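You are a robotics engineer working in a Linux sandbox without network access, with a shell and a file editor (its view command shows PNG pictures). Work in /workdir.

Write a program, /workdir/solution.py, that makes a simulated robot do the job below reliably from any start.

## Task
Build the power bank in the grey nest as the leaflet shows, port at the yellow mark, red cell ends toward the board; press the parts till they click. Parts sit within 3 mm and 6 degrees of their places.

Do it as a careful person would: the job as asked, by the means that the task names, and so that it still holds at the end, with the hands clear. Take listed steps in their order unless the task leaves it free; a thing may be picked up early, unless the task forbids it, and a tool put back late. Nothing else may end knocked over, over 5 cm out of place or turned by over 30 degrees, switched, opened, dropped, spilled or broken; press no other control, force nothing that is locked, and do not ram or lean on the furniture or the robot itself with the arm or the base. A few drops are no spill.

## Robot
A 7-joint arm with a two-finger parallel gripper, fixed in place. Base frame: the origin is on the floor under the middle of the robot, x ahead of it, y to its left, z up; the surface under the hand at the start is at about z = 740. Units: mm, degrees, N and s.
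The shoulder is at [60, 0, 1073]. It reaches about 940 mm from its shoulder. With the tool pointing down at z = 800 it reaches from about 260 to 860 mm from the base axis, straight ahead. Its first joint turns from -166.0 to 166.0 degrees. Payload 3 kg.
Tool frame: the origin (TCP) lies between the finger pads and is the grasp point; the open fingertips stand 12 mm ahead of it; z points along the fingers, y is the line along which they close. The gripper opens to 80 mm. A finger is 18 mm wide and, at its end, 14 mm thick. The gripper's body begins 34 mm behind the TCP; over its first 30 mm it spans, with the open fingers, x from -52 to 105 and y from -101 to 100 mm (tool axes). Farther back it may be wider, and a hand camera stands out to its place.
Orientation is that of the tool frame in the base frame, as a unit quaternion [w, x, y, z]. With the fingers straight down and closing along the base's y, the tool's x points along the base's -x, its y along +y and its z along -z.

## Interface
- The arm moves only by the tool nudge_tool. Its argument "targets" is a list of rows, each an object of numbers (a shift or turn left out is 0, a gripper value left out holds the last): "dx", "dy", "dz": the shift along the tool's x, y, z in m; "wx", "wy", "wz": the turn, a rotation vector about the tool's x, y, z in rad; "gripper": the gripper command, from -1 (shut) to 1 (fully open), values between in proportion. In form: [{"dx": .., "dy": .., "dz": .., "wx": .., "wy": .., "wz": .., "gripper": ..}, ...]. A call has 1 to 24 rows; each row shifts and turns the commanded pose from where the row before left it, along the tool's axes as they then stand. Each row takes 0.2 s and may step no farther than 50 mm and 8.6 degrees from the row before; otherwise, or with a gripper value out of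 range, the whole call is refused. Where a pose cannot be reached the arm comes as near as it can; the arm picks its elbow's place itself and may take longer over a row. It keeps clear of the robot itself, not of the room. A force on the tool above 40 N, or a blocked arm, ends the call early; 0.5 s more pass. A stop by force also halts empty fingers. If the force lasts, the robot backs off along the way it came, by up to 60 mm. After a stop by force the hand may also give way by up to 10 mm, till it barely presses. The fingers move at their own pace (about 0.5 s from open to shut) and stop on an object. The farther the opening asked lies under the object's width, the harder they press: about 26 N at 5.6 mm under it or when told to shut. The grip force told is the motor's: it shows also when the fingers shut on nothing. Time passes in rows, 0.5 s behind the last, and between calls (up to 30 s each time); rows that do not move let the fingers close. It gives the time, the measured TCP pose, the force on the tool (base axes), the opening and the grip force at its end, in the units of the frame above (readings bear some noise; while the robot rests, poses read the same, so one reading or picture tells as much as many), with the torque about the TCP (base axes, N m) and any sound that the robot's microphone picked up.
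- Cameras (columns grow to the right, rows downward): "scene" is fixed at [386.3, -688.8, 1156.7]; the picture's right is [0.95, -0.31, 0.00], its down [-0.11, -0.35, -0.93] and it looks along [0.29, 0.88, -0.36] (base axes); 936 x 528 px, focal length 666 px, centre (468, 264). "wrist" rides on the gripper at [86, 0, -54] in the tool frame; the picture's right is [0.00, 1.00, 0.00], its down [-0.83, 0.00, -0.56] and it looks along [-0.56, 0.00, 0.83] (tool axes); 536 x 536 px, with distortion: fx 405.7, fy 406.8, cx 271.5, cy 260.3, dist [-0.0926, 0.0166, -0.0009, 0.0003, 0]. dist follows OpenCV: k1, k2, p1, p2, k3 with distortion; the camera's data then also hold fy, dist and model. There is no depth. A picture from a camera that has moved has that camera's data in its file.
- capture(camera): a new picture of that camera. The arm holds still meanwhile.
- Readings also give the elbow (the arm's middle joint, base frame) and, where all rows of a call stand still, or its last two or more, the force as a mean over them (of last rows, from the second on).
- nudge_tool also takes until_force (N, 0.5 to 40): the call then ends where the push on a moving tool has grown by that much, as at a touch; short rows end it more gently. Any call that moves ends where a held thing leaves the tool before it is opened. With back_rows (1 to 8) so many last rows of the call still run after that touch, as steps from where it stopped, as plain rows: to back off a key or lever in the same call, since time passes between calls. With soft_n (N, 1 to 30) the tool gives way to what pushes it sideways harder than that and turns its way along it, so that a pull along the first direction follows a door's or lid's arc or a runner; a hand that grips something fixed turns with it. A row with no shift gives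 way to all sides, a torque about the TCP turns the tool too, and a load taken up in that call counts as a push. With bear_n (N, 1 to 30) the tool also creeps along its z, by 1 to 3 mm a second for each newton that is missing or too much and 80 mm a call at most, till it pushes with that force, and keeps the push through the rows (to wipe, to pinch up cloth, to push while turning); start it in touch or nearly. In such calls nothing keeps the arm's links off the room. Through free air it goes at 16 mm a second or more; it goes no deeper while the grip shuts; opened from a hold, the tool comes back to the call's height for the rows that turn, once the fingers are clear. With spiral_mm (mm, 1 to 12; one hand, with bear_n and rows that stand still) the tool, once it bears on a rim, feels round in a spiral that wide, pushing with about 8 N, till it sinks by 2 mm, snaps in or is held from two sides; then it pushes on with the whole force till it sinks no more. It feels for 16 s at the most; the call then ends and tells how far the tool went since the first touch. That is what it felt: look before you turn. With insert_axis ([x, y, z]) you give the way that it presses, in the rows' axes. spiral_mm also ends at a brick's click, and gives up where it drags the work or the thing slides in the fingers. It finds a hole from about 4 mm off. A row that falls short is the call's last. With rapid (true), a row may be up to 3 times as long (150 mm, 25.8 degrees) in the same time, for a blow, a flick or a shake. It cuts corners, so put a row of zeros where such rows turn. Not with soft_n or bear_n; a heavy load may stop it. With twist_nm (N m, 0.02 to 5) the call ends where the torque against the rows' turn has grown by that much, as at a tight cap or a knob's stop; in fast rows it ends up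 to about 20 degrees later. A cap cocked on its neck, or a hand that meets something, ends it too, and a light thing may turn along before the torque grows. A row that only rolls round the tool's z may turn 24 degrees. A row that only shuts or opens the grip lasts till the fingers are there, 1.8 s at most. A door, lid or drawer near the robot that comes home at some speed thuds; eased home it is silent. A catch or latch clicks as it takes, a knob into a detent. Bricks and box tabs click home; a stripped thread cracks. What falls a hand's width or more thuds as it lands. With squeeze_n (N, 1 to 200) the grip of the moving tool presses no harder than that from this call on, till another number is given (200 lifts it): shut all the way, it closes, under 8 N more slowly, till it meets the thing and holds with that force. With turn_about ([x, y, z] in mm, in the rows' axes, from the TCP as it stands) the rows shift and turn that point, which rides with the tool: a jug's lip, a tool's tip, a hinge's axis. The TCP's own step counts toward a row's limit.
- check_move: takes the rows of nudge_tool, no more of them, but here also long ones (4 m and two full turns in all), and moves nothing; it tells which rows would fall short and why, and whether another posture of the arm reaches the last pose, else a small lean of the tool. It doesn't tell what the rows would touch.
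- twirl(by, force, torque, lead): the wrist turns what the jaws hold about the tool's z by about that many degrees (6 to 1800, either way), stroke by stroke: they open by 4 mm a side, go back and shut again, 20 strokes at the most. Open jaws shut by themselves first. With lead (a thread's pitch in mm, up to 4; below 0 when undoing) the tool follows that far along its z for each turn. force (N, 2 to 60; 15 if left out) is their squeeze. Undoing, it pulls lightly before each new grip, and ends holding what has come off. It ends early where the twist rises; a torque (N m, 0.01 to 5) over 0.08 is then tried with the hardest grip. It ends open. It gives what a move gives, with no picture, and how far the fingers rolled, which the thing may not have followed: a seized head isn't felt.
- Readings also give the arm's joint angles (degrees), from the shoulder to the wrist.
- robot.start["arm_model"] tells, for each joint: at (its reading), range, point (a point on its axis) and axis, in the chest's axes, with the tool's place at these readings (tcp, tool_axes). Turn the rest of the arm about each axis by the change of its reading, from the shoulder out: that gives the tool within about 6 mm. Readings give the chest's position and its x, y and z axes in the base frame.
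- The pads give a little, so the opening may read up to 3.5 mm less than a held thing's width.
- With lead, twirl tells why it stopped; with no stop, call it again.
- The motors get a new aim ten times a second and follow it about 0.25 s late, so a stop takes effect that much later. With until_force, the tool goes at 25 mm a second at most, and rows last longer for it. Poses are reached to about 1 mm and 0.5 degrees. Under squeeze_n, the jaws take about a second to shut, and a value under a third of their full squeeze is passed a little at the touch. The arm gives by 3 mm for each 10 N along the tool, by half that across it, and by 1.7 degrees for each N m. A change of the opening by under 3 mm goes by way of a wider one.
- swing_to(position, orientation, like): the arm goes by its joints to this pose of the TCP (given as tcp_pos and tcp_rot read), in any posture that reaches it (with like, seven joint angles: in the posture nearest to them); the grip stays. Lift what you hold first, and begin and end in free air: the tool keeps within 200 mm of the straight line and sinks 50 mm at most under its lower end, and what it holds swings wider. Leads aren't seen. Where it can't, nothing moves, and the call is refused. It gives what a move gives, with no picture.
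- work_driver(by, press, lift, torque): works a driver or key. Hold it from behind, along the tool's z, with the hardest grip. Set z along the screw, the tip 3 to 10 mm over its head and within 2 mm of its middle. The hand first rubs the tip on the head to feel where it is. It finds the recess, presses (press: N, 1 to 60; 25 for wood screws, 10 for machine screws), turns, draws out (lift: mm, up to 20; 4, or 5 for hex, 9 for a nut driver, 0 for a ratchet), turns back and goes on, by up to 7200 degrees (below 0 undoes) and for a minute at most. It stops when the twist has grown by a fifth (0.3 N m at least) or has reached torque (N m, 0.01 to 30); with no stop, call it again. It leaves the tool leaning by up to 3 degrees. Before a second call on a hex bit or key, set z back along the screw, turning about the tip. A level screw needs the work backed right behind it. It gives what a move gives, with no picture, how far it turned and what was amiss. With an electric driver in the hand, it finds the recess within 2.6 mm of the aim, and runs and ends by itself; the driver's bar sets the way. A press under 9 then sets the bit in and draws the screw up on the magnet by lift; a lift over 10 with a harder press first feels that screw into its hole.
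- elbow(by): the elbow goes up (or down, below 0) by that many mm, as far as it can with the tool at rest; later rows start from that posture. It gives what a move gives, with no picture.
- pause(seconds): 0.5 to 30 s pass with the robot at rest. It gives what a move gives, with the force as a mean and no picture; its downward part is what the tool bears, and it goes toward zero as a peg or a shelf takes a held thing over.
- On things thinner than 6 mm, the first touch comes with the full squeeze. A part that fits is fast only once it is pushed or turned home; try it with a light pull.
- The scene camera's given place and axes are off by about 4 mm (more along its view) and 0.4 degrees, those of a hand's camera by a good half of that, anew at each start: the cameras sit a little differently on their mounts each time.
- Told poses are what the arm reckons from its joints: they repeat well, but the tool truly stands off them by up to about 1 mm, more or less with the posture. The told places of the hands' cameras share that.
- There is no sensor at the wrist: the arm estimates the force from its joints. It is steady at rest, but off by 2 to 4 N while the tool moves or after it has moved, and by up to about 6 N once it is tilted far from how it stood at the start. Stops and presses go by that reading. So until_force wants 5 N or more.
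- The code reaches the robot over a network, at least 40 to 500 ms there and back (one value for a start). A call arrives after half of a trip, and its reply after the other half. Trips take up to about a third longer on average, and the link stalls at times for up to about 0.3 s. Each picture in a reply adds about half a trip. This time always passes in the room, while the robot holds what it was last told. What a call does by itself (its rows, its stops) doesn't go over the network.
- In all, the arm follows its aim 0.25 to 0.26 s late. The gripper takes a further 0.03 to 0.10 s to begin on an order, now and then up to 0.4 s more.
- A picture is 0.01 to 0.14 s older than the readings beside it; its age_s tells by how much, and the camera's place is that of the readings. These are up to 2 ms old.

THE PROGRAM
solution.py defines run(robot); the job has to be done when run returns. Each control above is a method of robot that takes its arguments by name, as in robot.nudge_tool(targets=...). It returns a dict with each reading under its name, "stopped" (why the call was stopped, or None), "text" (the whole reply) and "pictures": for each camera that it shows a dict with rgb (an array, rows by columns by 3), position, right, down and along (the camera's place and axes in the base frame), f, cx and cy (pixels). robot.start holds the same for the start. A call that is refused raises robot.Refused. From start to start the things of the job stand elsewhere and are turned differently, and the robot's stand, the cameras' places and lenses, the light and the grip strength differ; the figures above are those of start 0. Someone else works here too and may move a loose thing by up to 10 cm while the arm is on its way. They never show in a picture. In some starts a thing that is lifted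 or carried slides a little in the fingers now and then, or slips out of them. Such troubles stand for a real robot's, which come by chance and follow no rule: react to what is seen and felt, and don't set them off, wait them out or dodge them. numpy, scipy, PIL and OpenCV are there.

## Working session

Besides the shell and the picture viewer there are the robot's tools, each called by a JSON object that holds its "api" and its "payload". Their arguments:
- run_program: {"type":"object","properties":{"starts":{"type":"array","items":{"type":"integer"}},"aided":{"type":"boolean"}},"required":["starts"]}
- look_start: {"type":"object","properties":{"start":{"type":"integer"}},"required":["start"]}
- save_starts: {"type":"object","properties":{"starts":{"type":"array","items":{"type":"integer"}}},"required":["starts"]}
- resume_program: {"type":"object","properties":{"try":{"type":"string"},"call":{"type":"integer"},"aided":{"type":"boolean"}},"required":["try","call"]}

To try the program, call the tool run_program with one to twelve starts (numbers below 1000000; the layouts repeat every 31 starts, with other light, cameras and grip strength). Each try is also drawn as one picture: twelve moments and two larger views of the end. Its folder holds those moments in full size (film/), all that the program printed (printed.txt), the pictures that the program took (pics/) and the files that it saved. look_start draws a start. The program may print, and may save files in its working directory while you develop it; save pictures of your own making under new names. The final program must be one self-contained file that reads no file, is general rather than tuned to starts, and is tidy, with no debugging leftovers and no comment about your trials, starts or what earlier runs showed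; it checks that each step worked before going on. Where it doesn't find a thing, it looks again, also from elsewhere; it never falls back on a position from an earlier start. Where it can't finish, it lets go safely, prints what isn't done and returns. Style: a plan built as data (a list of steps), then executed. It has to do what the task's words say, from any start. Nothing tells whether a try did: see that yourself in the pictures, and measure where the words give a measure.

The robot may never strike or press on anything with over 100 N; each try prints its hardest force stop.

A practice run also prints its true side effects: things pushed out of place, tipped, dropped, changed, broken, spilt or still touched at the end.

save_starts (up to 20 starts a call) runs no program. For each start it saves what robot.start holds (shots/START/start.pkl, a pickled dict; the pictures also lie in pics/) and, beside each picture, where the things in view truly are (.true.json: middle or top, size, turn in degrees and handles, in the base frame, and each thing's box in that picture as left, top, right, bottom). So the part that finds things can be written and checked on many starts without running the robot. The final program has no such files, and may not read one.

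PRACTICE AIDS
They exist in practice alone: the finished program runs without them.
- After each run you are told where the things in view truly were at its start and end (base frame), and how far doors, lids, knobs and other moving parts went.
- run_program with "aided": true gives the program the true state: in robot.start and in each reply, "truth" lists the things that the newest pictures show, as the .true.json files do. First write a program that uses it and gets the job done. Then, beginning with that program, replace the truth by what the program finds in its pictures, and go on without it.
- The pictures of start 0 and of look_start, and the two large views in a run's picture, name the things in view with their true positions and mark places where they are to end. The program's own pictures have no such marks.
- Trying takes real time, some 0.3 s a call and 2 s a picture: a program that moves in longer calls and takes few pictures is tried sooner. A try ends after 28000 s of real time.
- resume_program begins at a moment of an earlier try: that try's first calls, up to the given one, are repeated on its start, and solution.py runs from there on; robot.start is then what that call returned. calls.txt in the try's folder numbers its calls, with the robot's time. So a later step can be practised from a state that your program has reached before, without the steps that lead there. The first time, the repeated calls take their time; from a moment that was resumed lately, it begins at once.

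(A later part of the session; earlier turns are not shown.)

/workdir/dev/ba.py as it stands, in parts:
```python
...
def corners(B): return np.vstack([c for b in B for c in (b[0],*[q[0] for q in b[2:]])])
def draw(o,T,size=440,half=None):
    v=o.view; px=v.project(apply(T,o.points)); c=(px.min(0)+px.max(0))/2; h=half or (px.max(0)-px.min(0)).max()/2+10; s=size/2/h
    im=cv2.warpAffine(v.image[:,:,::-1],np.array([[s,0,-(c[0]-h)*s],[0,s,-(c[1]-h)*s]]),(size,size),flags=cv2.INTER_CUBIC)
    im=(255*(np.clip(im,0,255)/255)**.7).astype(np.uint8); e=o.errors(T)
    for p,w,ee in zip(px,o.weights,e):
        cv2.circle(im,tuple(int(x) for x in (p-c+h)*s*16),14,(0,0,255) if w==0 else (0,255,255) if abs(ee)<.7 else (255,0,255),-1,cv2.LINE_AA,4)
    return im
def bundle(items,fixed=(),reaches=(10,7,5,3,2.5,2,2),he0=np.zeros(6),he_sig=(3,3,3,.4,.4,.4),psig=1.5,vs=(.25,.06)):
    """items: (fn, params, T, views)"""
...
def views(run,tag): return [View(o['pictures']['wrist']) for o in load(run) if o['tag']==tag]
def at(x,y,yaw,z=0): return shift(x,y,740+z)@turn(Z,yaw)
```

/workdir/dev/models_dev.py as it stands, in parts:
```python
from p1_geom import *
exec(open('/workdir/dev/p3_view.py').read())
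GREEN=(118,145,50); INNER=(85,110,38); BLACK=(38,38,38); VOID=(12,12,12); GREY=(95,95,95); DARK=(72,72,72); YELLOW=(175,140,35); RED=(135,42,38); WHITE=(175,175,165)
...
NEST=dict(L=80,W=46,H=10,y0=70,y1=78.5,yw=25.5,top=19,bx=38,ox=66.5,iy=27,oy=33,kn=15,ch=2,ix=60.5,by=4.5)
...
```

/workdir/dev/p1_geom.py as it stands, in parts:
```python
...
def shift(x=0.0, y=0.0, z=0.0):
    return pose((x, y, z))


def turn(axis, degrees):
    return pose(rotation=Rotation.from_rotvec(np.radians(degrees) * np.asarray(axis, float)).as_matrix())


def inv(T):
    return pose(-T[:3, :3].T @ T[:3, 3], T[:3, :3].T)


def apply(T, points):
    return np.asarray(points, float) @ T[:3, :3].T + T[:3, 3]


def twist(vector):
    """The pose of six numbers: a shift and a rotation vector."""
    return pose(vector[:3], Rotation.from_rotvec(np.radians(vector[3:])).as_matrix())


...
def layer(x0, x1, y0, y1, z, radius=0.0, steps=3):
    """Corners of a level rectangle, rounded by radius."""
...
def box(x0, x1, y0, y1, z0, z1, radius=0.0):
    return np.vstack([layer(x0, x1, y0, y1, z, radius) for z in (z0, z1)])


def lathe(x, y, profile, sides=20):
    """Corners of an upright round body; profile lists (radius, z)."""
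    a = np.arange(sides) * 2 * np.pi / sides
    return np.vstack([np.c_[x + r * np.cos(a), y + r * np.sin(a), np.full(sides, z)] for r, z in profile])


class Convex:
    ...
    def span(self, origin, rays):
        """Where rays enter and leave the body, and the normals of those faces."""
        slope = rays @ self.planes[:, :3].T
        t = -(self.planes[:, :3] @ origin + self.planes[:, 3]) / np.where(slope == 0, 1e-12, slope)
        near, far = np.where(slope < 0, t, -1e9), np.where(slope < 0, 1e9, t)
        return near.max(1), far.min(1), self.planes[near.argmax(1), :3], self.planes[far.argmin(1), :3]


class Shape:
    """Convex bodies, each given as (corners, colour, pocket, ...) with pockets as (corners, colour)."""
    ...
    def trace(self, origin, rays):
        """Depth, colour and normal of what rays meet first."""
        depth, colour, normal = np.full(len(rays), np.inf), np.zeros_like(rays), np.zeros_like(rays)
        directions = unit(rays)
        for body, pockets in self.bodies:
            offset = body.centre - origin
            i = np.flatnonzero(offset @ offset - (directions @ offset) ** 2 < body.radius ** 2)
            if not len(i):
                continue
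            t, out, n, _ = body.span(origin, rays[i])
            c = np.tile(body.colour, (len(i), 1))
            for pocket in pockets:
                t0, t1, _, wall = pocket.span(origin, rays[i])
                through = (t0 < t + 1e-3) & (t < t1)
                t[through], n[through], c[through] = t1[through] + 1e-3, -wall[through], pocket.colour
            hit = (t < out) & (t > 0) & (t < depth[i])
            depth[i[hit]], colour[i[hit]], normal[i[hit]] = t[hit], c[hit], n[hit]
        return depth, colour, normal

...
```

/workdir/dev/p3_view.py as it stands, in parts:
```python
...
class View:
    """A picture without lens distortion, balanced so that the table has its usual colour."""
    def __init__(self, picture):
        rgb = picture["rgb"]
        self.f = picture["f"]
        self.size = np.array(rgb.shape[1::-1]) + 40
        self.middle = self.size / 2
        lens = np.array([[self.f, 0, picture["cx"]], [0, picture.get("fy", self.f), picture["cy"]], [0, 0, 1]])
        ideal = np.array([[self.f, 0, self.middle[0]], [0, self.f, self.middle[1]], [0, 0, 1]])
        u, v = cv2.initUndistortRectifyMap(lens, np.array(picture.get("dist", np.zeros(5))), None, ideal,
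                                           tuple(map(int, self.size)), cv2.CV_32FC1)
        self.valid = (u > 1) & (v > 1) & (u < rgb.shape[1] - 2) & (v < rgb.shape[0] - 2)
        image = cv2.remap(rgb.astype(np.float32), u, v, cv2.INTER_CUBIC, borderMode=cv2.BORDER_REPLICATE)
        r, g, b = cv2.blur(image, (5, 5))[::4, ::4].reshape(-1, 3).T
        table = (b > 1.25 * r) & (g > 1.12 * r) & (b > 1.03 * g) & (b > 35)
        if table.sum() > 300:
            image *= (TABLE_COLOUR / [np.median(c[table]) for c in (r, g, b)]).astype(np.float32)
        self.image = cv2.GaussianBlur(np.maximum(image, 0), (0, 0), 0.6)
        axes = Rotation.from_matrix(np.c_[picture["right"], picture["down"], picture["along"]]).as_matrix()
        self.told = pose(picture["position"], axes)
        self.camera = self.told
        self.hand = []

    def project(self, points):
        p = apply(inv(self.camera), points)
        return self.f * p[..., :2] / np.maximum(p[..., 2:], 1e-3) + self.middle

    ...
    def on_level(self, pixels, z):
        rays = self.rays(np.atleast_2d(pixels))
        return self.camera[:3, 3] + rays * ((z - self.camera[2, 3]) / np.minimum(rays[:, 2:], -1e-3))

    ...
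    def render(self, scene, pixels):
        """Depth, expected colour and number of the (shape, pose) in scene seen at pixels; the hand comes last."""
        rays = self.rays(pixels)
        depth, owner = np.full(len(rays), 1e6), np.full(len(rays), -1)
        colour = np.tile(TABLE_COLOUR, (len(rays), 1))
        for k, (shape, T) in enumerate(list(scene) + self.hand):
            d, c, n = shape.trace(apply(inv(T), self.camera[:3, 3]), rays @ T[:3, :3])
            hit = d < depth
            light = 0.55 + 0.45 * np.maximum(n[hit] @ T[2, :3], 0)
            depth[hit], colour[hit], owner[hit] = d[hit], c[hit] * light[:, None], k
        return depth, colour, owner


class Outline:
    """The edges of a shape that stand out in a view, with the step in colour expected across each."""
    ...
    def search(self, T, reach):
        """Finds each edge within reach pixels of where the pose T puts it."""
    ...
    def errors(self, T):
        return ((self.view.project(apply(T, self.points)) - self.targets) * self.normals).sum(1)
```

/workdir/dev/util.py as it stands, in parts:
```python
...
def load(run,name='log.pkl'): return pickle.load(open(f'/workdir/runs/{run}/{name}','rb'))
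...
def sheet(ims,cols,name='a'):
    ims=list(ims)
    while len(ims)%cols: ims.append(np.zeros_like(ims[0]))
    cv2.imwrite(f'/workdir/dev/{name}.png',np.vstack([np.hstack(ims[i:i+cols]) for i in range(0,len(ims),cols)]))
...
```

{"api": "run_program", "payload": {"starts": [18,1], "aided": true}}

```text
start 18: the program ran to its end; ended at 88 s after 70 calls; force stops 0; side effects: none; picture: runs/007_start18/film.png
truly, at the start (base frame, mm): lower shell middle [590.0, 22.0, 749.0], turned -22.0 degrees; circuit board middle [674.0, -99.0, 746.0], turned 109.0 degrees; battery cell middle [642.0, 228.0, 750.0], turned 20.0 degrees; battery cell middle [839.0, 219.0, 750.0], turned 70.0 degrees; display module middle [795.0, -26.0, 747.0], turned -127.0 degrees; upper shell middle [486.0, -155.0, 749.0], turned -137.0 degrees; push button middle [761.0, -278.0, 747.0], turned 61.0 degrees
truly, at the end (base frame, mm): lower shell middle [590.0, 22.0, 749.0], turned -22.0 degrees; circuit board middle [674.0, -99.0, 746.0], turned 109.0 degrees; battery cell middle [642.0, 228.0, 750.0], turned 20.0 degrees; battery cell middle [839.0, 219.0, 750.0], turned 70.0 degrees; display module middle [795.0, -26.0, 747.0], turned -127.0 degrees; upper shell middle [486.0, -155.0, 749.0], turned -137.0 degrees; push button middle [761.0, -278.0, 747.0], turned 61.0 degrees
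0 0 [ 85.79  -0.8  -54.97] [-5.611e-01  2.000e-04  8.276e-01] [ 0.  -0.1 -0.1]
0 -30 [ 85.78  -0.31 -54.73] [-0.5632 -0.001   0.8263] [0.  0.5 0.3]
0 0 [ 85.61  -0.37 -54.73] [-5.631e-01  1.000e-04  8.265e-01] [0.1 0.  0.1]
0 20 [ 85.64  -1.01 -54.86] [-5.610e-01 -6.000e-04  8.278e-01] [-0.1 -0.4  0. ]
-45 0 [ 85.31  -0.92 -54.78] [-0.5613  0.003   0.8276] [-0.1  0.  -0.1]
-90 0 [ 84.9   -0.38 -54.9 ] [-0.5616  0.0019  0.8274] [-0.1  0.1 -0.1]
-90 0 [ 84.72   0.21 -54.92] [-0.5602  0.001   0.8283] [ 0.2 -0.1  0. ]
-30 0 [ 84.68  -1.   -54.69] [-0.5611 -0.0024  0.8278] [ 0.  -0.4  0. ]
45 0 [ 86.79  -0.99 -54.87] [-5.617e-01 -2.000e-04  8.273e-01] [-0.2 -0.4  0.3]
90 0 [ 86.4   0.3 -54.8] [-5.629e-01 -1.000e-04  8.265e-01] [-0.1  0.   0. ]
90 0 [ 8.645e+01 -1.000e-02 -5.534e+01] [-5.597e-01  5.000e-04  8.288e-01] [ 0.  -0.3  0.1]
135 -10 [ 86.05   1.25 -54.6 ] [-0.5624 -0.0015  0.8269] [-0.2 -0.4  0. ]
170 -10 [ 85.94   0.63 -54.62] [-0.5637  0.0023  0.8258] [ 0.  -0.1  0.1]
90 0 [ 86.47  -0.32 -55.07] [-0.5611  0.0022  0.8278] [-0.1 -0.1  0.1]
[0. 0. 0.]
[0. 0. 0.]
[0. 0. 0.]
[0. 0. 0.]
0.0002 [0. 0. 0.]
0.0002 [0. 0. 0.]
0.0002 [0. 1. 0.]
0.0005 [0.1 1.  0. ]
0.001 [0.3 1.8 0. ]
-0.001 [ 0.2  1.  -0.1]
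0.005 [-0.3  6.1  0.2]
-0.005 [ 0.   1.  -0.3]
0.02 [-0.4 21.3  0.2]
-0.02 [-0.3  1.2 -0.3]
0.05 [-0.4 51.3 -0.6]
-0.05 [-0.5  1.4  0.1]

start 1: the program ran to its end; ended at 67 s after 70 calls; force stops 0; side effects: none; picture: runs/007_start1/film.png
truly, at the start (base frame, mm): lower shell middle [512.0, 296.0, 749.0], turned -59.0 degrees; circuit board middle [578.0, 23.0, 746.0], turned -138.0 degrees; battery cell middle [763.0, 316.0, 750.0], turned 67.0 degrees; battery cell middle [800.0, 186.0, 750.0], turned 106.0 degrees; display module middle [755.0, 50.0, 747.0], turned -131.0 degrees; upper shell middle [734.0, -115.0, 749.0], turned -112.0 degrees; push button middle [795.0, 63.0, 747.0], turned 34.0 degrees
truly, at the end (base frame, mm): lower shell middle [512.0, 296.0, 749.0], turned -59.0 degrees; circuit board middle [578.0, 23.0, 746.0], turned -138.0 degrees; battery cell middle [763.0, 316.0, 750.0], turned 67.0 degrees; battery cell middle [800.0, 186.0, 750.0], turned 106.0 degrees; display module middle [755.0, 50.0, 747.0], turned -131.0 degrees; upper shell middle [734.0, -115.0, 749.0], turned -112.0 degrees; push button middle [795.0, 63.0, 747.0], turned 34.0 degrees; small parts holder middle [640.0, -110.0, 744.0], turned -90.0 degrees
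0 0 [ 86.81  -0.51 -54.53] [-0.5632  0.0015  0.8264] [-0.2 -0.3 -0.3]
0 -30 [ 86.32   0.16 -53.72] [-0.5627 -0.      0.8266] [-0.1  0.   0. ]
0 0 [ 86.2   -0.38 -55.5 ] [-5.617e-01 -1.000e-04  8.273e-01] [0.4 0.  0.2]
0 20 [ 86.51   0.15 -55.08] [-5.614e-01  3.000e-04  8.274e-01] [ 0.   0.4 -0.4]
-45 0 [ 85.59  -1.17 -55.06] [-5.626e-01 -8.000e-04  8.267e-01] [ 0.1 -0.8  0.1]
-90 0 [ 84.8  -0.6 -54.9] [-0.5617  0.      0.8274] [0.  0.3 0.2]
-90 0 [ 85.2   -1.07 -54.4 ] [-5.624e-01  3.000e-04  8.269e-01] [-0.2  0.2 -0.4]
-30 0 [ 85.47  -1.07 -54.91] [-5.627e-01 -7.000e-04  8.267e-01] [ 0.1 -0.6 -0.1]
45 0 [ 86.53   0.65 -55.13] [-0.562  -0.001   0.8272] [-0.1  0.  -0.3]
90 0 [ 86.28   1.03 -55.07] [-0.5622 -0.0018  0.827 ] [ 0.  -0.1 -0.1]
90 0 [ 86.5    0.86 -55.4 ] [-0.5622 -0.0009  0.827 ] [0.2 0.1 0. ]
135 -10 [ 85.22   0.82 -54.96] [-5.625e-01 -6.000e-04  8.268e-01] [0.  0.3 0.1]
170 -10 [ 84.97   0.95 -55.16] [-0.561  -0.0018  0.8278] [ 0.1 -0.2  0.1]
90 0 [ 86.58   0.92 -54.78] [-0.5632 -0.002   0.8263] [ 0.1 -0.4 -0.3]
[0. 0. 0.]
[0. 0. 0.]
[0. 0. 0.]
[0. 0. 0.]
0.0002 [-0.5  0.7  1. ]
0.0002 [-0.3  0.3  0.7]
0.0002 [-0.4  0.3  0.7]
0.0005 [-1.   1.2  0.7]
0.001 [-0.5  2.6  0.4]
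-0.001 [-0.7  1.   0.6]
0.005 [-0.5  6.6  0.2]
-0.005 [-0.3  1.1  0.4]
0.02 [-1.  21.2  0.4]
-0.02 [-0.3  1.4  0.5]
0.05 [-1.1 51.5  0.7]
-0.05 [-0.9  1.2  0.8]
```

```bash
cd /workdir/dev; export OMP_NUM_THREADS=1 OPENBLAS_NUM_THREADS=1; cat >> models_dev.py <<'E'
MOUNT=shift(85.7,0,-54.9)@turn(Y,-34.2)@turn(Z,90)
def finger(p,g=0,s=1):
    m=np.array([1,s,1]); o=np.array([0,g/2,0])
    return [(m*(o+np.vstack([layer(-p['a'],p['a'],p['y0'],p['t'],p['z0']),layer(-p['a'],p['a'],p['y0'],p['t'],p['z1'])])),(58,58,58)),
            (m*(o+np.vstack([layer(-p['a'],p['a'],p['t'],p['u0'],p['z0']),layer(-p['a'],p['a'],p['t'],p['u1'],p['z1'])])),(150,160,160)),
            (m*(o+np.vstack([layer(-p['a'],p['a'],p['t'],p['u0'],p['z0']),layer(-10.5,10.5,p['v0'],p['v1'],-24)])),(150,160,160))]
FINGER=dict(a=8.7,y0=0.3,t=7.5,z0=-7,z1=11,u0=13,u1=12,v0=15,v1=26)
E
cat > t1.py <<'E'
from ba import *
import sys
run,guess={'18':('007_start18',at(700,-20,-90)),'1':('007_start1',at(679.4,189,-90))}[sys.argv[1]]
V=views(run,'nest')
if sys.argv[1]=='18':
    v=V[0]; im=v.image; m=(im[...,0]>1.9*im[...,2])&(im[...,1]>.7*im[...,0])&(im[...,1]<.95*im[...,0]); n,l,st,c=cv2.connectedComponentsWithStats(m.astype(np.uint8))
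    cs=[v.on_level(c[k],749.5)[0] for k in range(1,n) if st[k,4]>100]; y=min(cs,key=lambda p:p[0]); print(y); guess=at(y[0],y[1]+75.6,-90)
NEST.update({'L': 82.76, 'W': 47.15, 'H': 9.37, 'y0': 71.12, 'y1': 80.17, 'yw': 25.82, 'top': 17.63, 'bx': 38.11, 'ox': 66.75, 'iy': 26.79, 'oy': 33.73, 'kn': 14.93, 'ch': 1.88, 'ix': 59.86, 'by': 5.04})
it,O,he=bundle([(nest,NEST,guess,V)],reaches=(16,10,6,4,3,2,2),he_sig=(4,4,6,.4,.4,.4))
L=[o for o in load(run) if o['tag']=='fingers']; F=[View(o['pictures']['wrist']) for o in L]; G=[o['last']['opening'] for o in L]
p=dict(FINGER); keys=list(p)
for v in F: v.camera=v.told@twist(he)
for reach in (8,5,3,2):
    OO=[]
    for v,g in zip(F,G):
        T=v.told@inv(MOUNT); o=Outline(v,Shape(finger(p,g,1)+finger(p,g,-1)),T); o.search(T,reach); OO.append((o,T,g))
    def res(x):
        q=dict(zip(keys,x)); r=[(x[:-1]-np.array([FINGER[k] for k in keys]))/np.array([.01 if k=='a' else 2 for k in keys])]
        for o,T,g in OO:
            Vv=corners(finger(q,g,1)+finger(q,g,-1))+[0,x[-1],0]; o.points=Vv[o.pairs[:,0]]*(1-o.share[:,None])+Vv[o.pairs[:,1]]*o.share[:,None]; r.append(o.weights*o.errors(T))
        return np.concatenate(r)
    x=least_squares(res,np.r_[[p[k] for k in keys],0],loss='cauchy',f_scale=reach/4).x; p=dict(zip(keys,x)); res(x)
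print({k:round(float(v),2) for k,v in p.items()},x[-1])
sheet([draw(o,T,440) for o,T,g in OO[1:]],4,'a'+sys.argv[1])
E
python3 t1.py 18 > o18 & python3 t1.py 1; wait; cat o18; python3 -c "
import cv2,numpy as np
a=cv2.imread('a1.png');b=cv2.imread('a18.png');cv2.imwrite('a.png',np.vstack([a,b]))"
```

```text
he [ 1.04 -2.02 -2.06  0.22 -0.05 -0.13] mad px 0.177 per view sd [0.09 0.1  0.1  0.03 0.02 0.02]
nest [679.25 189.68 740.  ] -90.08 {'L': 83.73, 'W': 47.78, 'H': 9.11, 'y0': 72.09, 'y1': 81.26, 'yw': 26.16, 'top': 17.45, 'bx': 38.6, 'ox': 67.66, 'iy': 27.1, 'oy': 34.15, 'kn': 14.61, 'ch': 1.84, 'ix': 60.62, 'by': 5.12}
{'a': 7.67, 'y0': -0.13, 't': 8.1, 'z0': -5.31, 'z1': 11.31, 'u0': 15.57, 'u1': 14.73, 'v0': 15.25, 'v1': 27.78} -0.07403823434774578
[730.17969068  11.1822083  749.5       ]
he [ 1.77 -1.78 -6.77 -0.07 -0.1  -0.11] mad px 0.193 per view sd [0.07 0.13 0.06 0.03 0.02 0.02]
nest [730.21  89.5  740.  ] -89.95 {'L': 83.96, 'W': 47.95, 'H': 8.87, 'y0': 71.66, 'y1': 80.82, 'yw': 26.17, 'top': 17.35, 'bx': 38.59, 'ox': 67.66, 'iy': 27.12, 'oy': 34.19, 'kn': 14.25, 'ch': 1.97, 'ix': 60.58, 'by': 5.1}
{'a': 8.15, 'y0': -0.02, 't': 8.15, 'z0': -5.15, 'z1': 10.98, 'u0': 14.97, 'u1': 14.6, 'v0': 17.55, 'v1': 27.42} 0.08558877749046416
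```

View /workdir/dev/a.png

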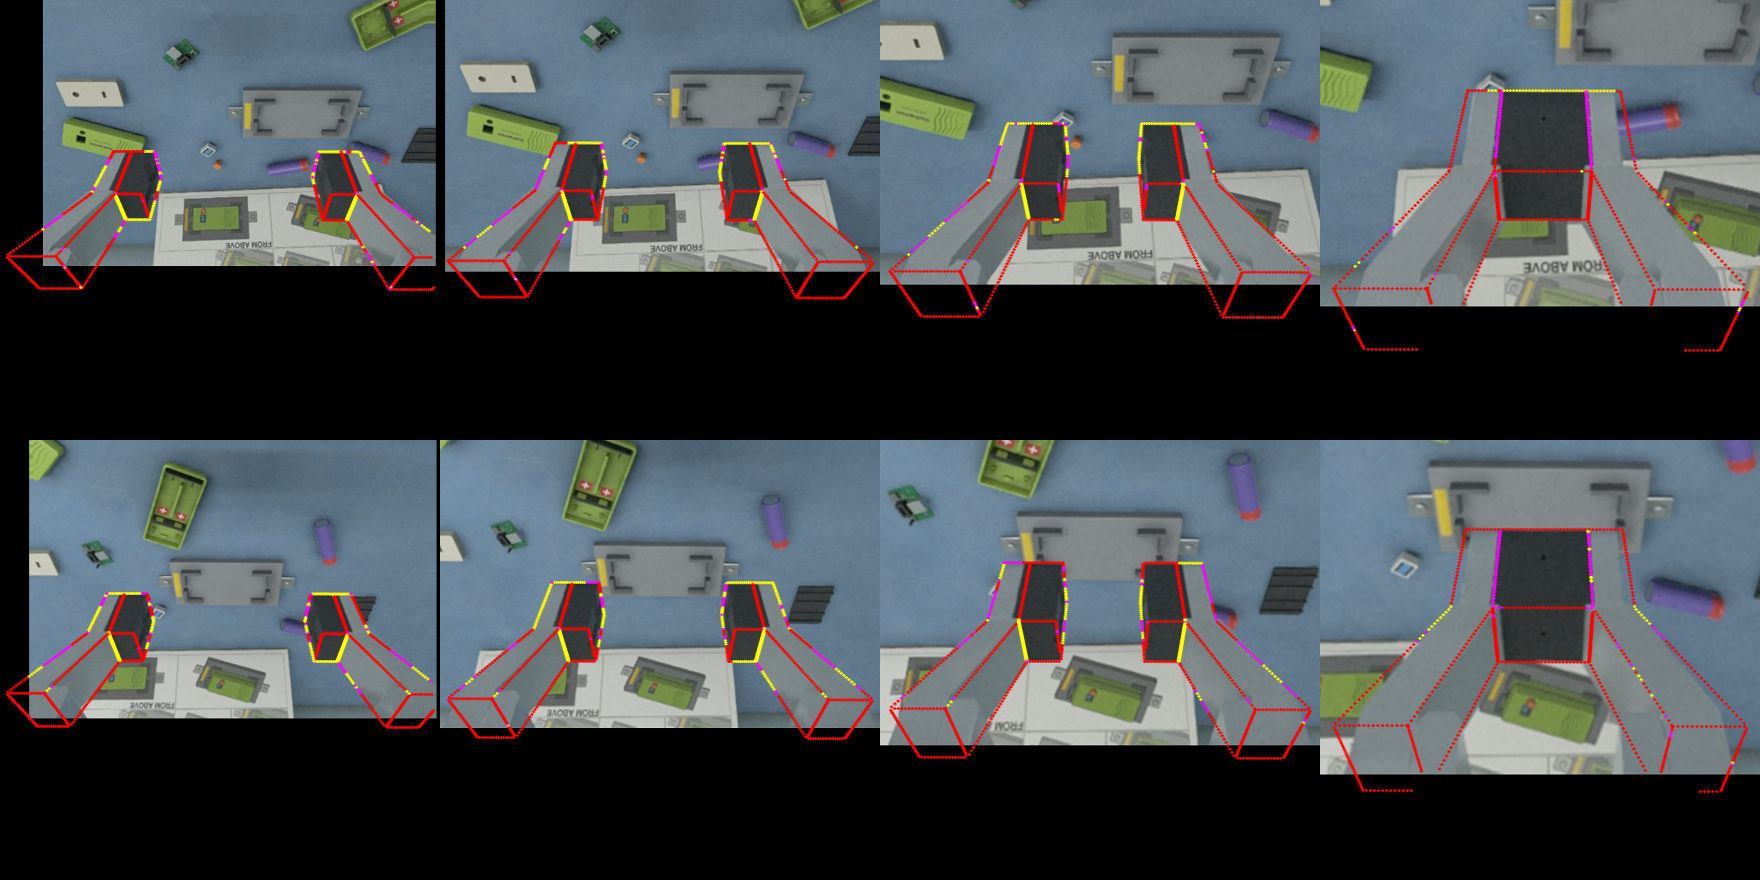

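```bash
cd /workdir/dev; export OMP_NUM_THREADS=1 OPENBLAS_NUM_THREADS=1; python3 - <<'E'
import re
s=open('p3_view.py').read()
s=s.replace("""            d, c, n = shape.trace(apply(inv(T), self.camera[:3, 3]), rays @ T[:3, :3])
            hit = d < depth
            light = 0.55 + 0.45 * np.maximum(n[hit] @ T[2, :3], 0)
            depth[hit], colour[hit], owner[hit] = d[hit], c[hit] * light[:, None], k
""","""            d, c = shape.trace(apply(inv(T), self.camera[:3, 3]), rays @ T[:3, :3])
            hit = d < depth
            depth[hit], colour[hit], owner[hit] = d[hit], c[hit], k
""")
s=s.replace("""        image = cv2.remap(rgb""","""        self.valid[[0, -1]] = self.valid[:, [0, -1]] = False
        image = cv2.remap(rgb""")
open('p3_view.py','w').write(s)
s=open('p1_geom.py').read()
s=s.replace('''"""Where rays enter and leave the body, and the normals of those faces."""''','''"""Where rays enter and leave the body."""''')
s=s.replace("""        near, far = np.where(slope < 0, t, -1e9), np.where(slope < 0, 1e9, t)
        return near.max(1), far.min(1), self.planes[near.argmax(1), :3], self.planes[far.argmin(1), :3]
""","""        return np.where(slope < 0, t, -1e9).max(1), np.where(slope < 0, 1e9, t).min(1)
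""")
s=s.replace('"""Depth, colour and normal of what rays meet first."""','"""Depth and colour of what rays meet first."""')
s=s.replace("depth, colour, normal = np.full(len(rays), np.inf), np.zeros_like(rays), np.zeros_like(rays)","depth, colour = np.full(len(rays), np.inf), np.zeros_like(rays)")
s=s.replace("t, out, n, _ = body","t, out = body").replace("t0, t1, _, wall = pocket","t0, t1 = pocket")
s=s.replace("t[through], n[through], c[through] = t1[through] + 1e-3, -wall[through], pocket.colour","t[through], c[through] = t1[through] + 1e-3, pocket.colour")
s=s.replace("depth[i[hit]], colour[i[hit]], normal[i[hit]] = t[hit], c[hit], n[hit]\n        return depth, colour, normal","depth[i[hit]], colour[i[hit]] = t[hit], c[hit]\n        return depth, colour")
open('p1_geom.py','w').write(s)
E
cat >> models_dev.py <<'E'
GREEN=(98,122,45); DARK=GREY=(90,90,90); STEEL=(135,137,135); SIDE=(85,88,84); STEM=(105,60,32); ORANGE=(155,85,42)
def nest(p):
    H=p['H']
    return [(box(-p['L'],p['L'],-p['W'],p['W'],0,H),GREY),(box(p['y0'],p['y1'],-p['yw'],p['yw'],H-1,H+0.05),YELLOW),
      (box(-p['T'],p['T'],-p['tw'],p['tw'],0,p['th']),STEEL)]+[(np.array([sx,sy,1])*b,GREY) for sx in(1,-1) for sy in(1,-1) for b in(box(38.6,67.7,27.1,34.2,8,17.4),box(60.6,67.7,5.1,34.2,8,17.4))]
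NEST=dict(L=84,W=48,H=9,y0=72,y1=81,yw=26.2,T=104,tw=12,th=2)
def lower(p):
    L,W,H,f=p['L'],p['W'],p['H'],p['f']; c=abs(p['c']); cb=abs(p['cb'])
    B=[(np.vstack([layer(-L+cb,L-cb,-W+cb,W-cb,0,3),box(-L,L,-W,W,cb,H-c,p['r']),layer(-L+c,L-c,-W+c,W-c,H,p['r']-c)]),GREEN,(box(-57.6,57.6,-24,24,f,H,2),GREEN))]
    for a,b,s in((p['d0'],p['d1'],1),(p['e1'],p['e0'],-1)):
        B.append((np.vstack([box(a,b,-p['dw'],p['dw'],f,p['dk']),layer(a+s*p['dc'],b,-p['dw'],p['dw'],p['dh'])]),BLACK))
    B.append((box(-40,10,-1.4,1.4,f,13),GREEN))
    for s in(1,-1):
        y=s*p['cy']; x=p['px']
        B.append((box(x-p['pa'],x+p['pa'],y-p['pb'],y+p['pb'],f-1,f+0.05),RED))
        B.append((box(x-p['pl'],x+p['pl'],y-p['pw'],y+p['pw'],f-1,f+0.1),WHITE))
        B.append((box(x-p['pw'],x+p['pw'],y-p['pl'],y+p['pl'],f-1,f+0.1),WHITE))
        B.append((box(p['m0'],p['m1'],y-p['mw'],y+p['mw'],f-1,f+0.05),BLACK))
    return B
LOWER={'L': 60.0, 'W': 26.45, 'H': 13.8, 'f': 2.8, 'c': 0.6, 'cb': 1.5, 'r': 4.0, 'd0': 20.5, 'd1': 23.5, 'e0': -54, 'e1': -51, 'dw': 22.3, 'dh': 18,'dk':15,'dc':1.5, 'cy': 12.33, 'px': 10.74, 'pa': 5.96, 'pb': 7.08, 'pl': 4.02, 'pw': 1.02, 'm0': -44.79, 'm1': -36.94, 'mw': 0.92}
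def board(p):
    t=p['t']
    return [(box(p['x0'],p['x1'],-p['W'],p['W'],0,t,1),PCB,*[(lathe(p['hx'],s*p['hy'],[(p['hr'],-.01),(p['hr'],t)],12),PCB) for s in(1,-1)]),
      (box(p['p0'],p['p1'],-p['pw'],p['pw'],t,p['ph']-.1),(45,70,55)),(box(p['p0'],p['p1'],-p['pw'],p['pw'],p['ph']-.1,p['ph']),STEEL),
      (box(p['s0'],p['s1'],-p['sw'],p['sw'],t,p['sh']),(45,45,45),(box(p['l0'],p['l1'],-p['lw'],p['lw'],3,p['sh']),(5,5,5))),
      (box(p['bx']-p['bw'],p['bx']+p['bw'],p['by']-p['bw'],p['by']+p['bw'],t,p['bh']-.1),(45,70,55)),(box(p['bx']-p['bw'],p['bx']+p['bw'],p['by']-p['bw'],p['by']+p['bw'],p['bh']-.1,p['bh']),STEEL),
      (lathe(p['bx'],p['by'],[(p['br'],p['bh']),(p['br'],p['bt'])],8),BLACK),
      (box(p['ix']-p['iw'],p['ix']+p['iw'],p['iy']-p['iw'],p['iy']+p['iw'],t,p['ih']),(60,60,62))]
BOARD={'t': 1.4, 'x0': -15.5, 'x1': 12.3, 'W': 22, 'hx': 4.4, 'hy': 16, 'hr': 2.1, 'p0': 1.5, 'p1': 15.5, 'pw': 7, 'ph': 9.2, 's0': -12.1, 's1': -3.2, 'sw': 8.4, 'sh': 9.4, 'l0': -9.4, 'l1': -5.9, 'lw': 5.2, 'bx': -8.6, 'by': -16.5, 'bw': 3, 'bh': 4.5, 'br': 1.54, 'bt': 12.2, 'ix': -9.1, 'iy': 16, 'iw': 3.8, 'ih': 5.6}
def display(p):
    H=p['H']
    return [(box(-p['a'],p['a'],-p['b'],p['b'],p['z0'],H-.1),SIDE),(box(-p['a'],p['a'],-p['b'],p['b'],H-.1,H),WHITE),(box(-p['sa'],p['sa'],-p['sb'],p['sb'],H-1,H+.05),BLACK),
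       *[(box(-p['ba'],p['ba'],k*p['pitch']-p['bb'],k*p['pitch']+p['bb'],H-1,H+.1),BLUE) for k in(-1.5,-.5,.5,1.5)],(box(-p['ta'],p['ta'],-p['tb'],p['tb'],0,p['z0']),(60,55,25))]
DISPLAY={'a': 8.1, 'b': 10.1, 'z0': 6.11, 'H': 14.01, 'sa': 6.59, 'sb': 8.11, 'ba': 4.08, 'bb': 1.26, 'pitch': 3.58, 'ta': 1.3, 'tb': 5.07}
def button(p):
    return [(lathe(0,0,[(p['R'],p['z0']),(p['R'],p['H']-.7),(p['R']-.7,p['H'])],24),ORANGE),(lathe(0,0,[(p['r'],0),(p['r'],p['z0'])],16),ORANGE)]
BUTTON=dict(R=6.5,z0=8.5,H=13.8,r=3.75)
def upper(p):
    L,W,H,c=p['L'],p['W'],p['H'],abs(p['c'])
    return [(np.vstack([box(-L,L,-W,W,p['z0'],H-c,p['r']),layer(-L+c,L-c,-W+c,W-c,H,p['r']-c)]),GREEN,(box(p['w0'],p['w1'],-p['ww'],p['ww'],2,H),(30,36,20)),(lathe(p['hx'],p['hy'],[(p['hr'],2),(p['hr'],H)]),(30,36,20)))]
UPPER={'L': 60., 'W': 26.47, 'H': 18.4, 'c': 0.8, 'z0': 4.5, 'r': 3.5, 'w0': 26.15, 'w1': 39.92, 'ww': 8.42, 'hx': 32.07, 'hy': -16.77, 'hr': 4.22}
CELL=dict(R=10.4,c=0.8,L=35,L1=34.5,b=22.1,e=8.1)
E
cat > t1.py <<'E'
from ba import *
it,O,he=bundle([(nest,NEST,at(730.2,89.5,-90),views('007_start18','nest')),(lower,LOWER,at(590.4,21.5,-21.86),views('006_start18','lower shell')),(cell,CELL,at(641.8,227.3,19.4,10.5),views('006_start18','battery cell'))],fixed=('L1',),reaches=(5,3,3,2,2),he0=np.array([1.77,-1.6,-6.8,0,-.1,-.1]),psig=.7)
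sheet([draw(O[1][k],it[1][2]) for k in(1,4,9)]+[draw(O[2][0],it[2][2])],4,'a')
E
cat > t2.py <<'E'
from ba import *
it,O,he=bundle([(nest,NEST,at(679.25,189.7,-90),views('007_start1','nest')),(board,BOARD,at(577.6,22.1,-138.5),views('005_start1','circuit board'))],fixed=('x0',),reaches=(5,3,3,2,2),he0=np.array([1.04,-2.02,-2.06,.22,-.05,-.13]),psig=.7)
ims=[draw(O[0][2],it[0][2],300),draw(O[1][5],it[1][2],300)]
it,O,he=bundle([(upper,UPPER,at(589,-155,89.8),views('005_start13','upper shell')),(display,DISPLAY,at(546.8,-31.3,145.6),views('005_start13','display module')),(button,BUTTON,at(478.4,-24.5,0),views('005_start13','push button'))],fixed=('L',),reaches=(5,3,3,2,2),he0=np.array([.4,-1.4,-4.2,-.2,0,0]),psig=.7)
ims+=[draw(O[0][k],it[0][2],300) for k in(0,4)]+[draw(O[1][k],it[1][2],300) for k in(1,)]+[draw(O[2][k],it[2][2],300) for k in(1,)]
sheet(ims,6,'b')
E
python3 t1.py >o18 & python3 t2.py; wait; cat o18; python3 -c "
import cv2,numpy as np
a=cv2.imread('a.png');b=cv2.imread('b.png');cv2.imwrite('a.png',np.vstack([a,cv2.resize(b,(1760,293))]))"
```

```text
he [ 1.03 -2.05 -1.93  0.18 -0.05 -0.18] mad px 0.193 per view sd [0.11 0.15 0.13 0.02 0.02 0.01]
nest [679.35 189.72 740.  ] -90.03 {'L': 83.58, 'W': 47.67, 'H': 9.33, 'y0': 72.07, 'y1': 81.24, 'yw': 26.09, 'T': 105.61, 'tw': 11.51, 'th': 3.41}
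board [577.75  22.26 740.  ] -138.51 {'t': 1.16, 'x0': -15.5, 'x1': 12.33, 'W': 21.89, 'hx': 4.39, 'hy': 16.01, 'hr': 2.14, 'p0': 1.5, 'p1': 15.78, 'pw': 6.93, 'ph': 9.06, 's0': -12.06, 's1': -3.13, 'sw': 8.42, 'sh': 9.28, 'l0': -9.32, 'l1': -5.81, 'lw': 5.28, 'bx': -8.55, 'by': -16.5, 'bw': 2.97, 'bh': 4.47, 'br': 1.56, 'bt': 12.14, 'ix': -9.08, 'iy': 15.89, 'iw': 3.85, 'ih': 5.52}
he [ 0.38 -1.22 -2.73 -0.17 -0.03  0.04] mad px 0.132 per view sd [0.13 0.22 0.09 0.04 0.02 0.01]
upper [ 588.99 -155.03  740.  ] 89.8 {'L': 60.0, 'W': 26.35, 'H': 18.46, 'c': 1.23, 'z0': 4.92, 'r': 3.64, 'w0': 25.87, 'w1': 39.49, 'ww': 8.33, 'hx': 31.71, 'hy': -16.58, 'hr': 4.16}
display [546.74 -31.34 740.  ] 145.64 {'a': 8.05, 'b': 10.05, 'z0': 6.03, 'H': 13.9, 'sa': 6.5, 'sb': 8.0, 'ba': 4.02, 'bb': 1.24, 'pitch': 3.53, 'ta': 1.27, 'tb': 5.0}
button [478.38 -24.45 740.  ] -0.37 {'R': 6.52, 'z0': 8.48, 'H': 13.39, 'r': 3.73}
he [ 1.71 -1.54 -6.28 -0.07 -0.11 -0.03] mad px 0.152 per view sd [0.08 0.17 0.11 0.03 0.02 0.01]
nest [730.38  89.17 740.  ] -90.0 {'L': 83.48, 'W': 47.67, 'H': 9.25, 'y0': 71.6, 'y1': 80.73, 'yw': 26.1, 'T': 104.96, 'tw': 11.46, 'th': 3.5}
lower [590.46  21.56 740.  ] -21.83 {'L': 59.79, 'W': 26.35, 'H': 13.84, 'f': 2.97, 'c': 0.66, 'cb': 1.62, 'r': 3.97, 'd0': 20.15, 'd1': 23.24, 'e0': -53.94, 'e1': -50.22, 'dw': 21.95, 'dh': 17.67, 'dk': 15.05, 'dc': 1.31, 'cy': 12.28, 'px': 10.66, 'pa': 5.93, 'pb': 7.05, 'pl': 4.0, 'pw': 1.01, 'm0': -44.68, 'm1': -36.86, 'mw': 0.91}
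cell [641.65 227.22 750.5 ] 19.42 {'R': 10.34, 'c': 0.79, 'L': 34.65, 'L1': 34.5, 'b': 22.2, 'e': 8.05}
```

View /workdir/dev/a.png

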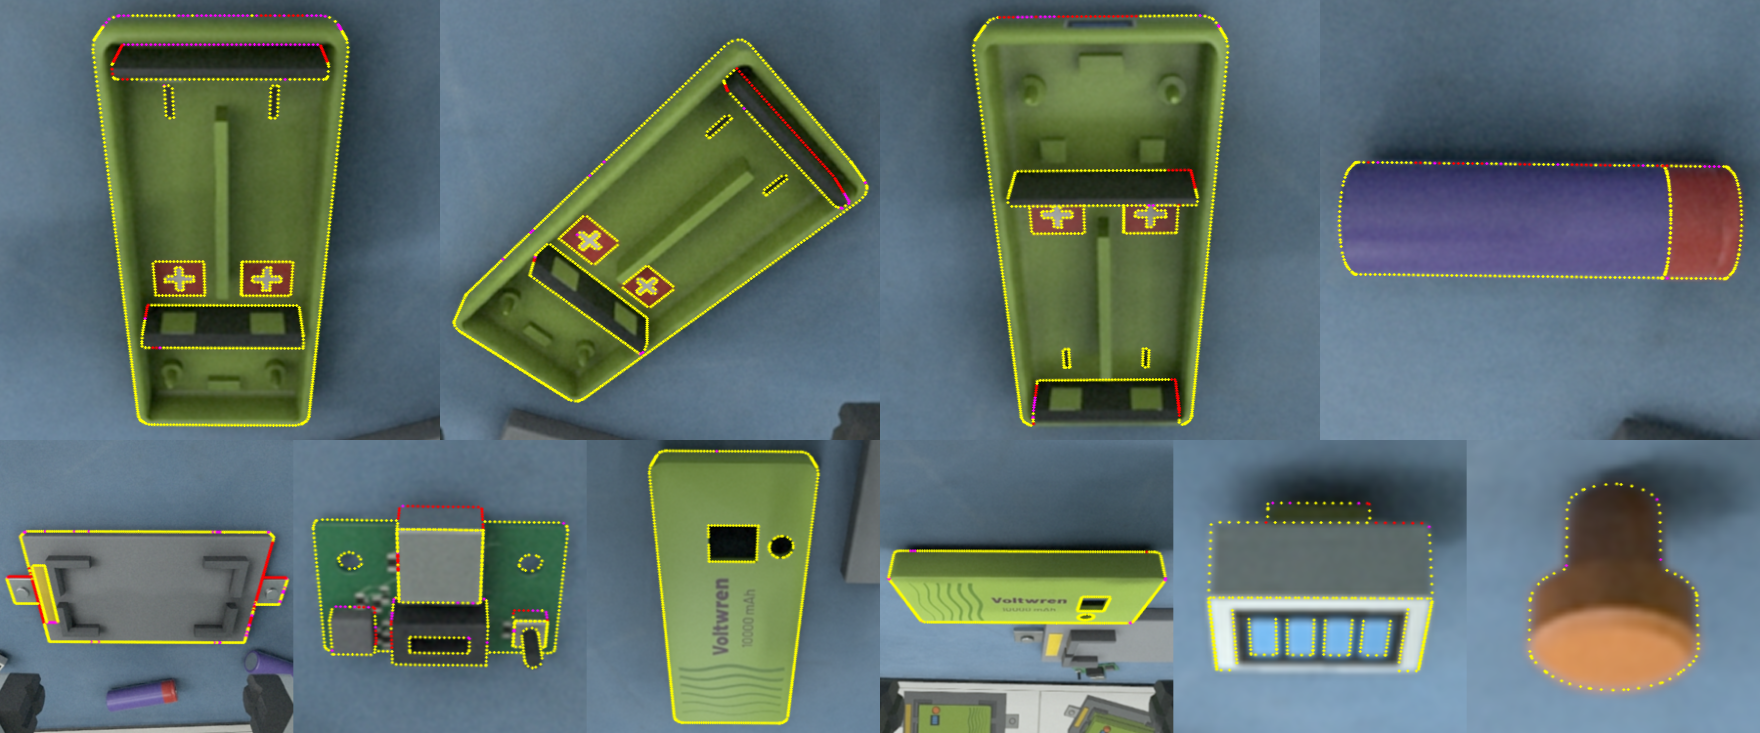

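```bash
cd /workdir/dev; export OMP_NUM_THREADS=1 OPENBLAS_NUM_THREADS=1; cat > t1.py <<'E'
from ba import *
V=views('006_start18','lower shell'); T=at(590.46,21.56,-21.83); he=np.array([1.71,-1.54,-6.28,-.07,-.11,-.03])
ims=[]
for k in (3,7,5,6,10):
    v=V[k]; v.camera=v.told@twist(he)
    c=v.project(apply(T,[42,0,8])); h=75; s=360/2/h
    im=cv2.warpAffine(v.image[:,:,::-1],np.array([[s,0,-(c[0]-h)*s],[0,s,-(c[1]-h)*s]]),(360,360),flags=cv2.INTER_CUBIC); im=np.clip(im*2,0,255).astype(np.uint8)
    for y in(16,-16):
        for z in(3,6,9,12):
            p=v.project(apply(T,[44.4,y,z])); cv2.circle(im,tuple(int(x) for x in (p-c+h)*s*16),16,(0,0,255),-1,cv2.LINE_AA,4)
    ims.append(im)
L=[View(o['pictures']['wrist']) for o in load('004_start0') if o['tag'] in('leaf','over')]
row=[]
Tl=at(980,38,0)
for v in L:
    im=np.clip(v.image[:,:,::-1]*1.3,0,255).astype(np.uint8)
    P=v.project(apply(Tl,[[-96.5,-210,0],[-96.5,210,0],[38.3,210,265],[38.3,-210,265]]))
    cv2.polylines(im,[P.astype(np.int32)],True,(0,0,255),1); row.append(cv2.resize(im,(360,360)))
sheet(ims+row,5)
E
python3 t1.py
```

```text
(no output)
```

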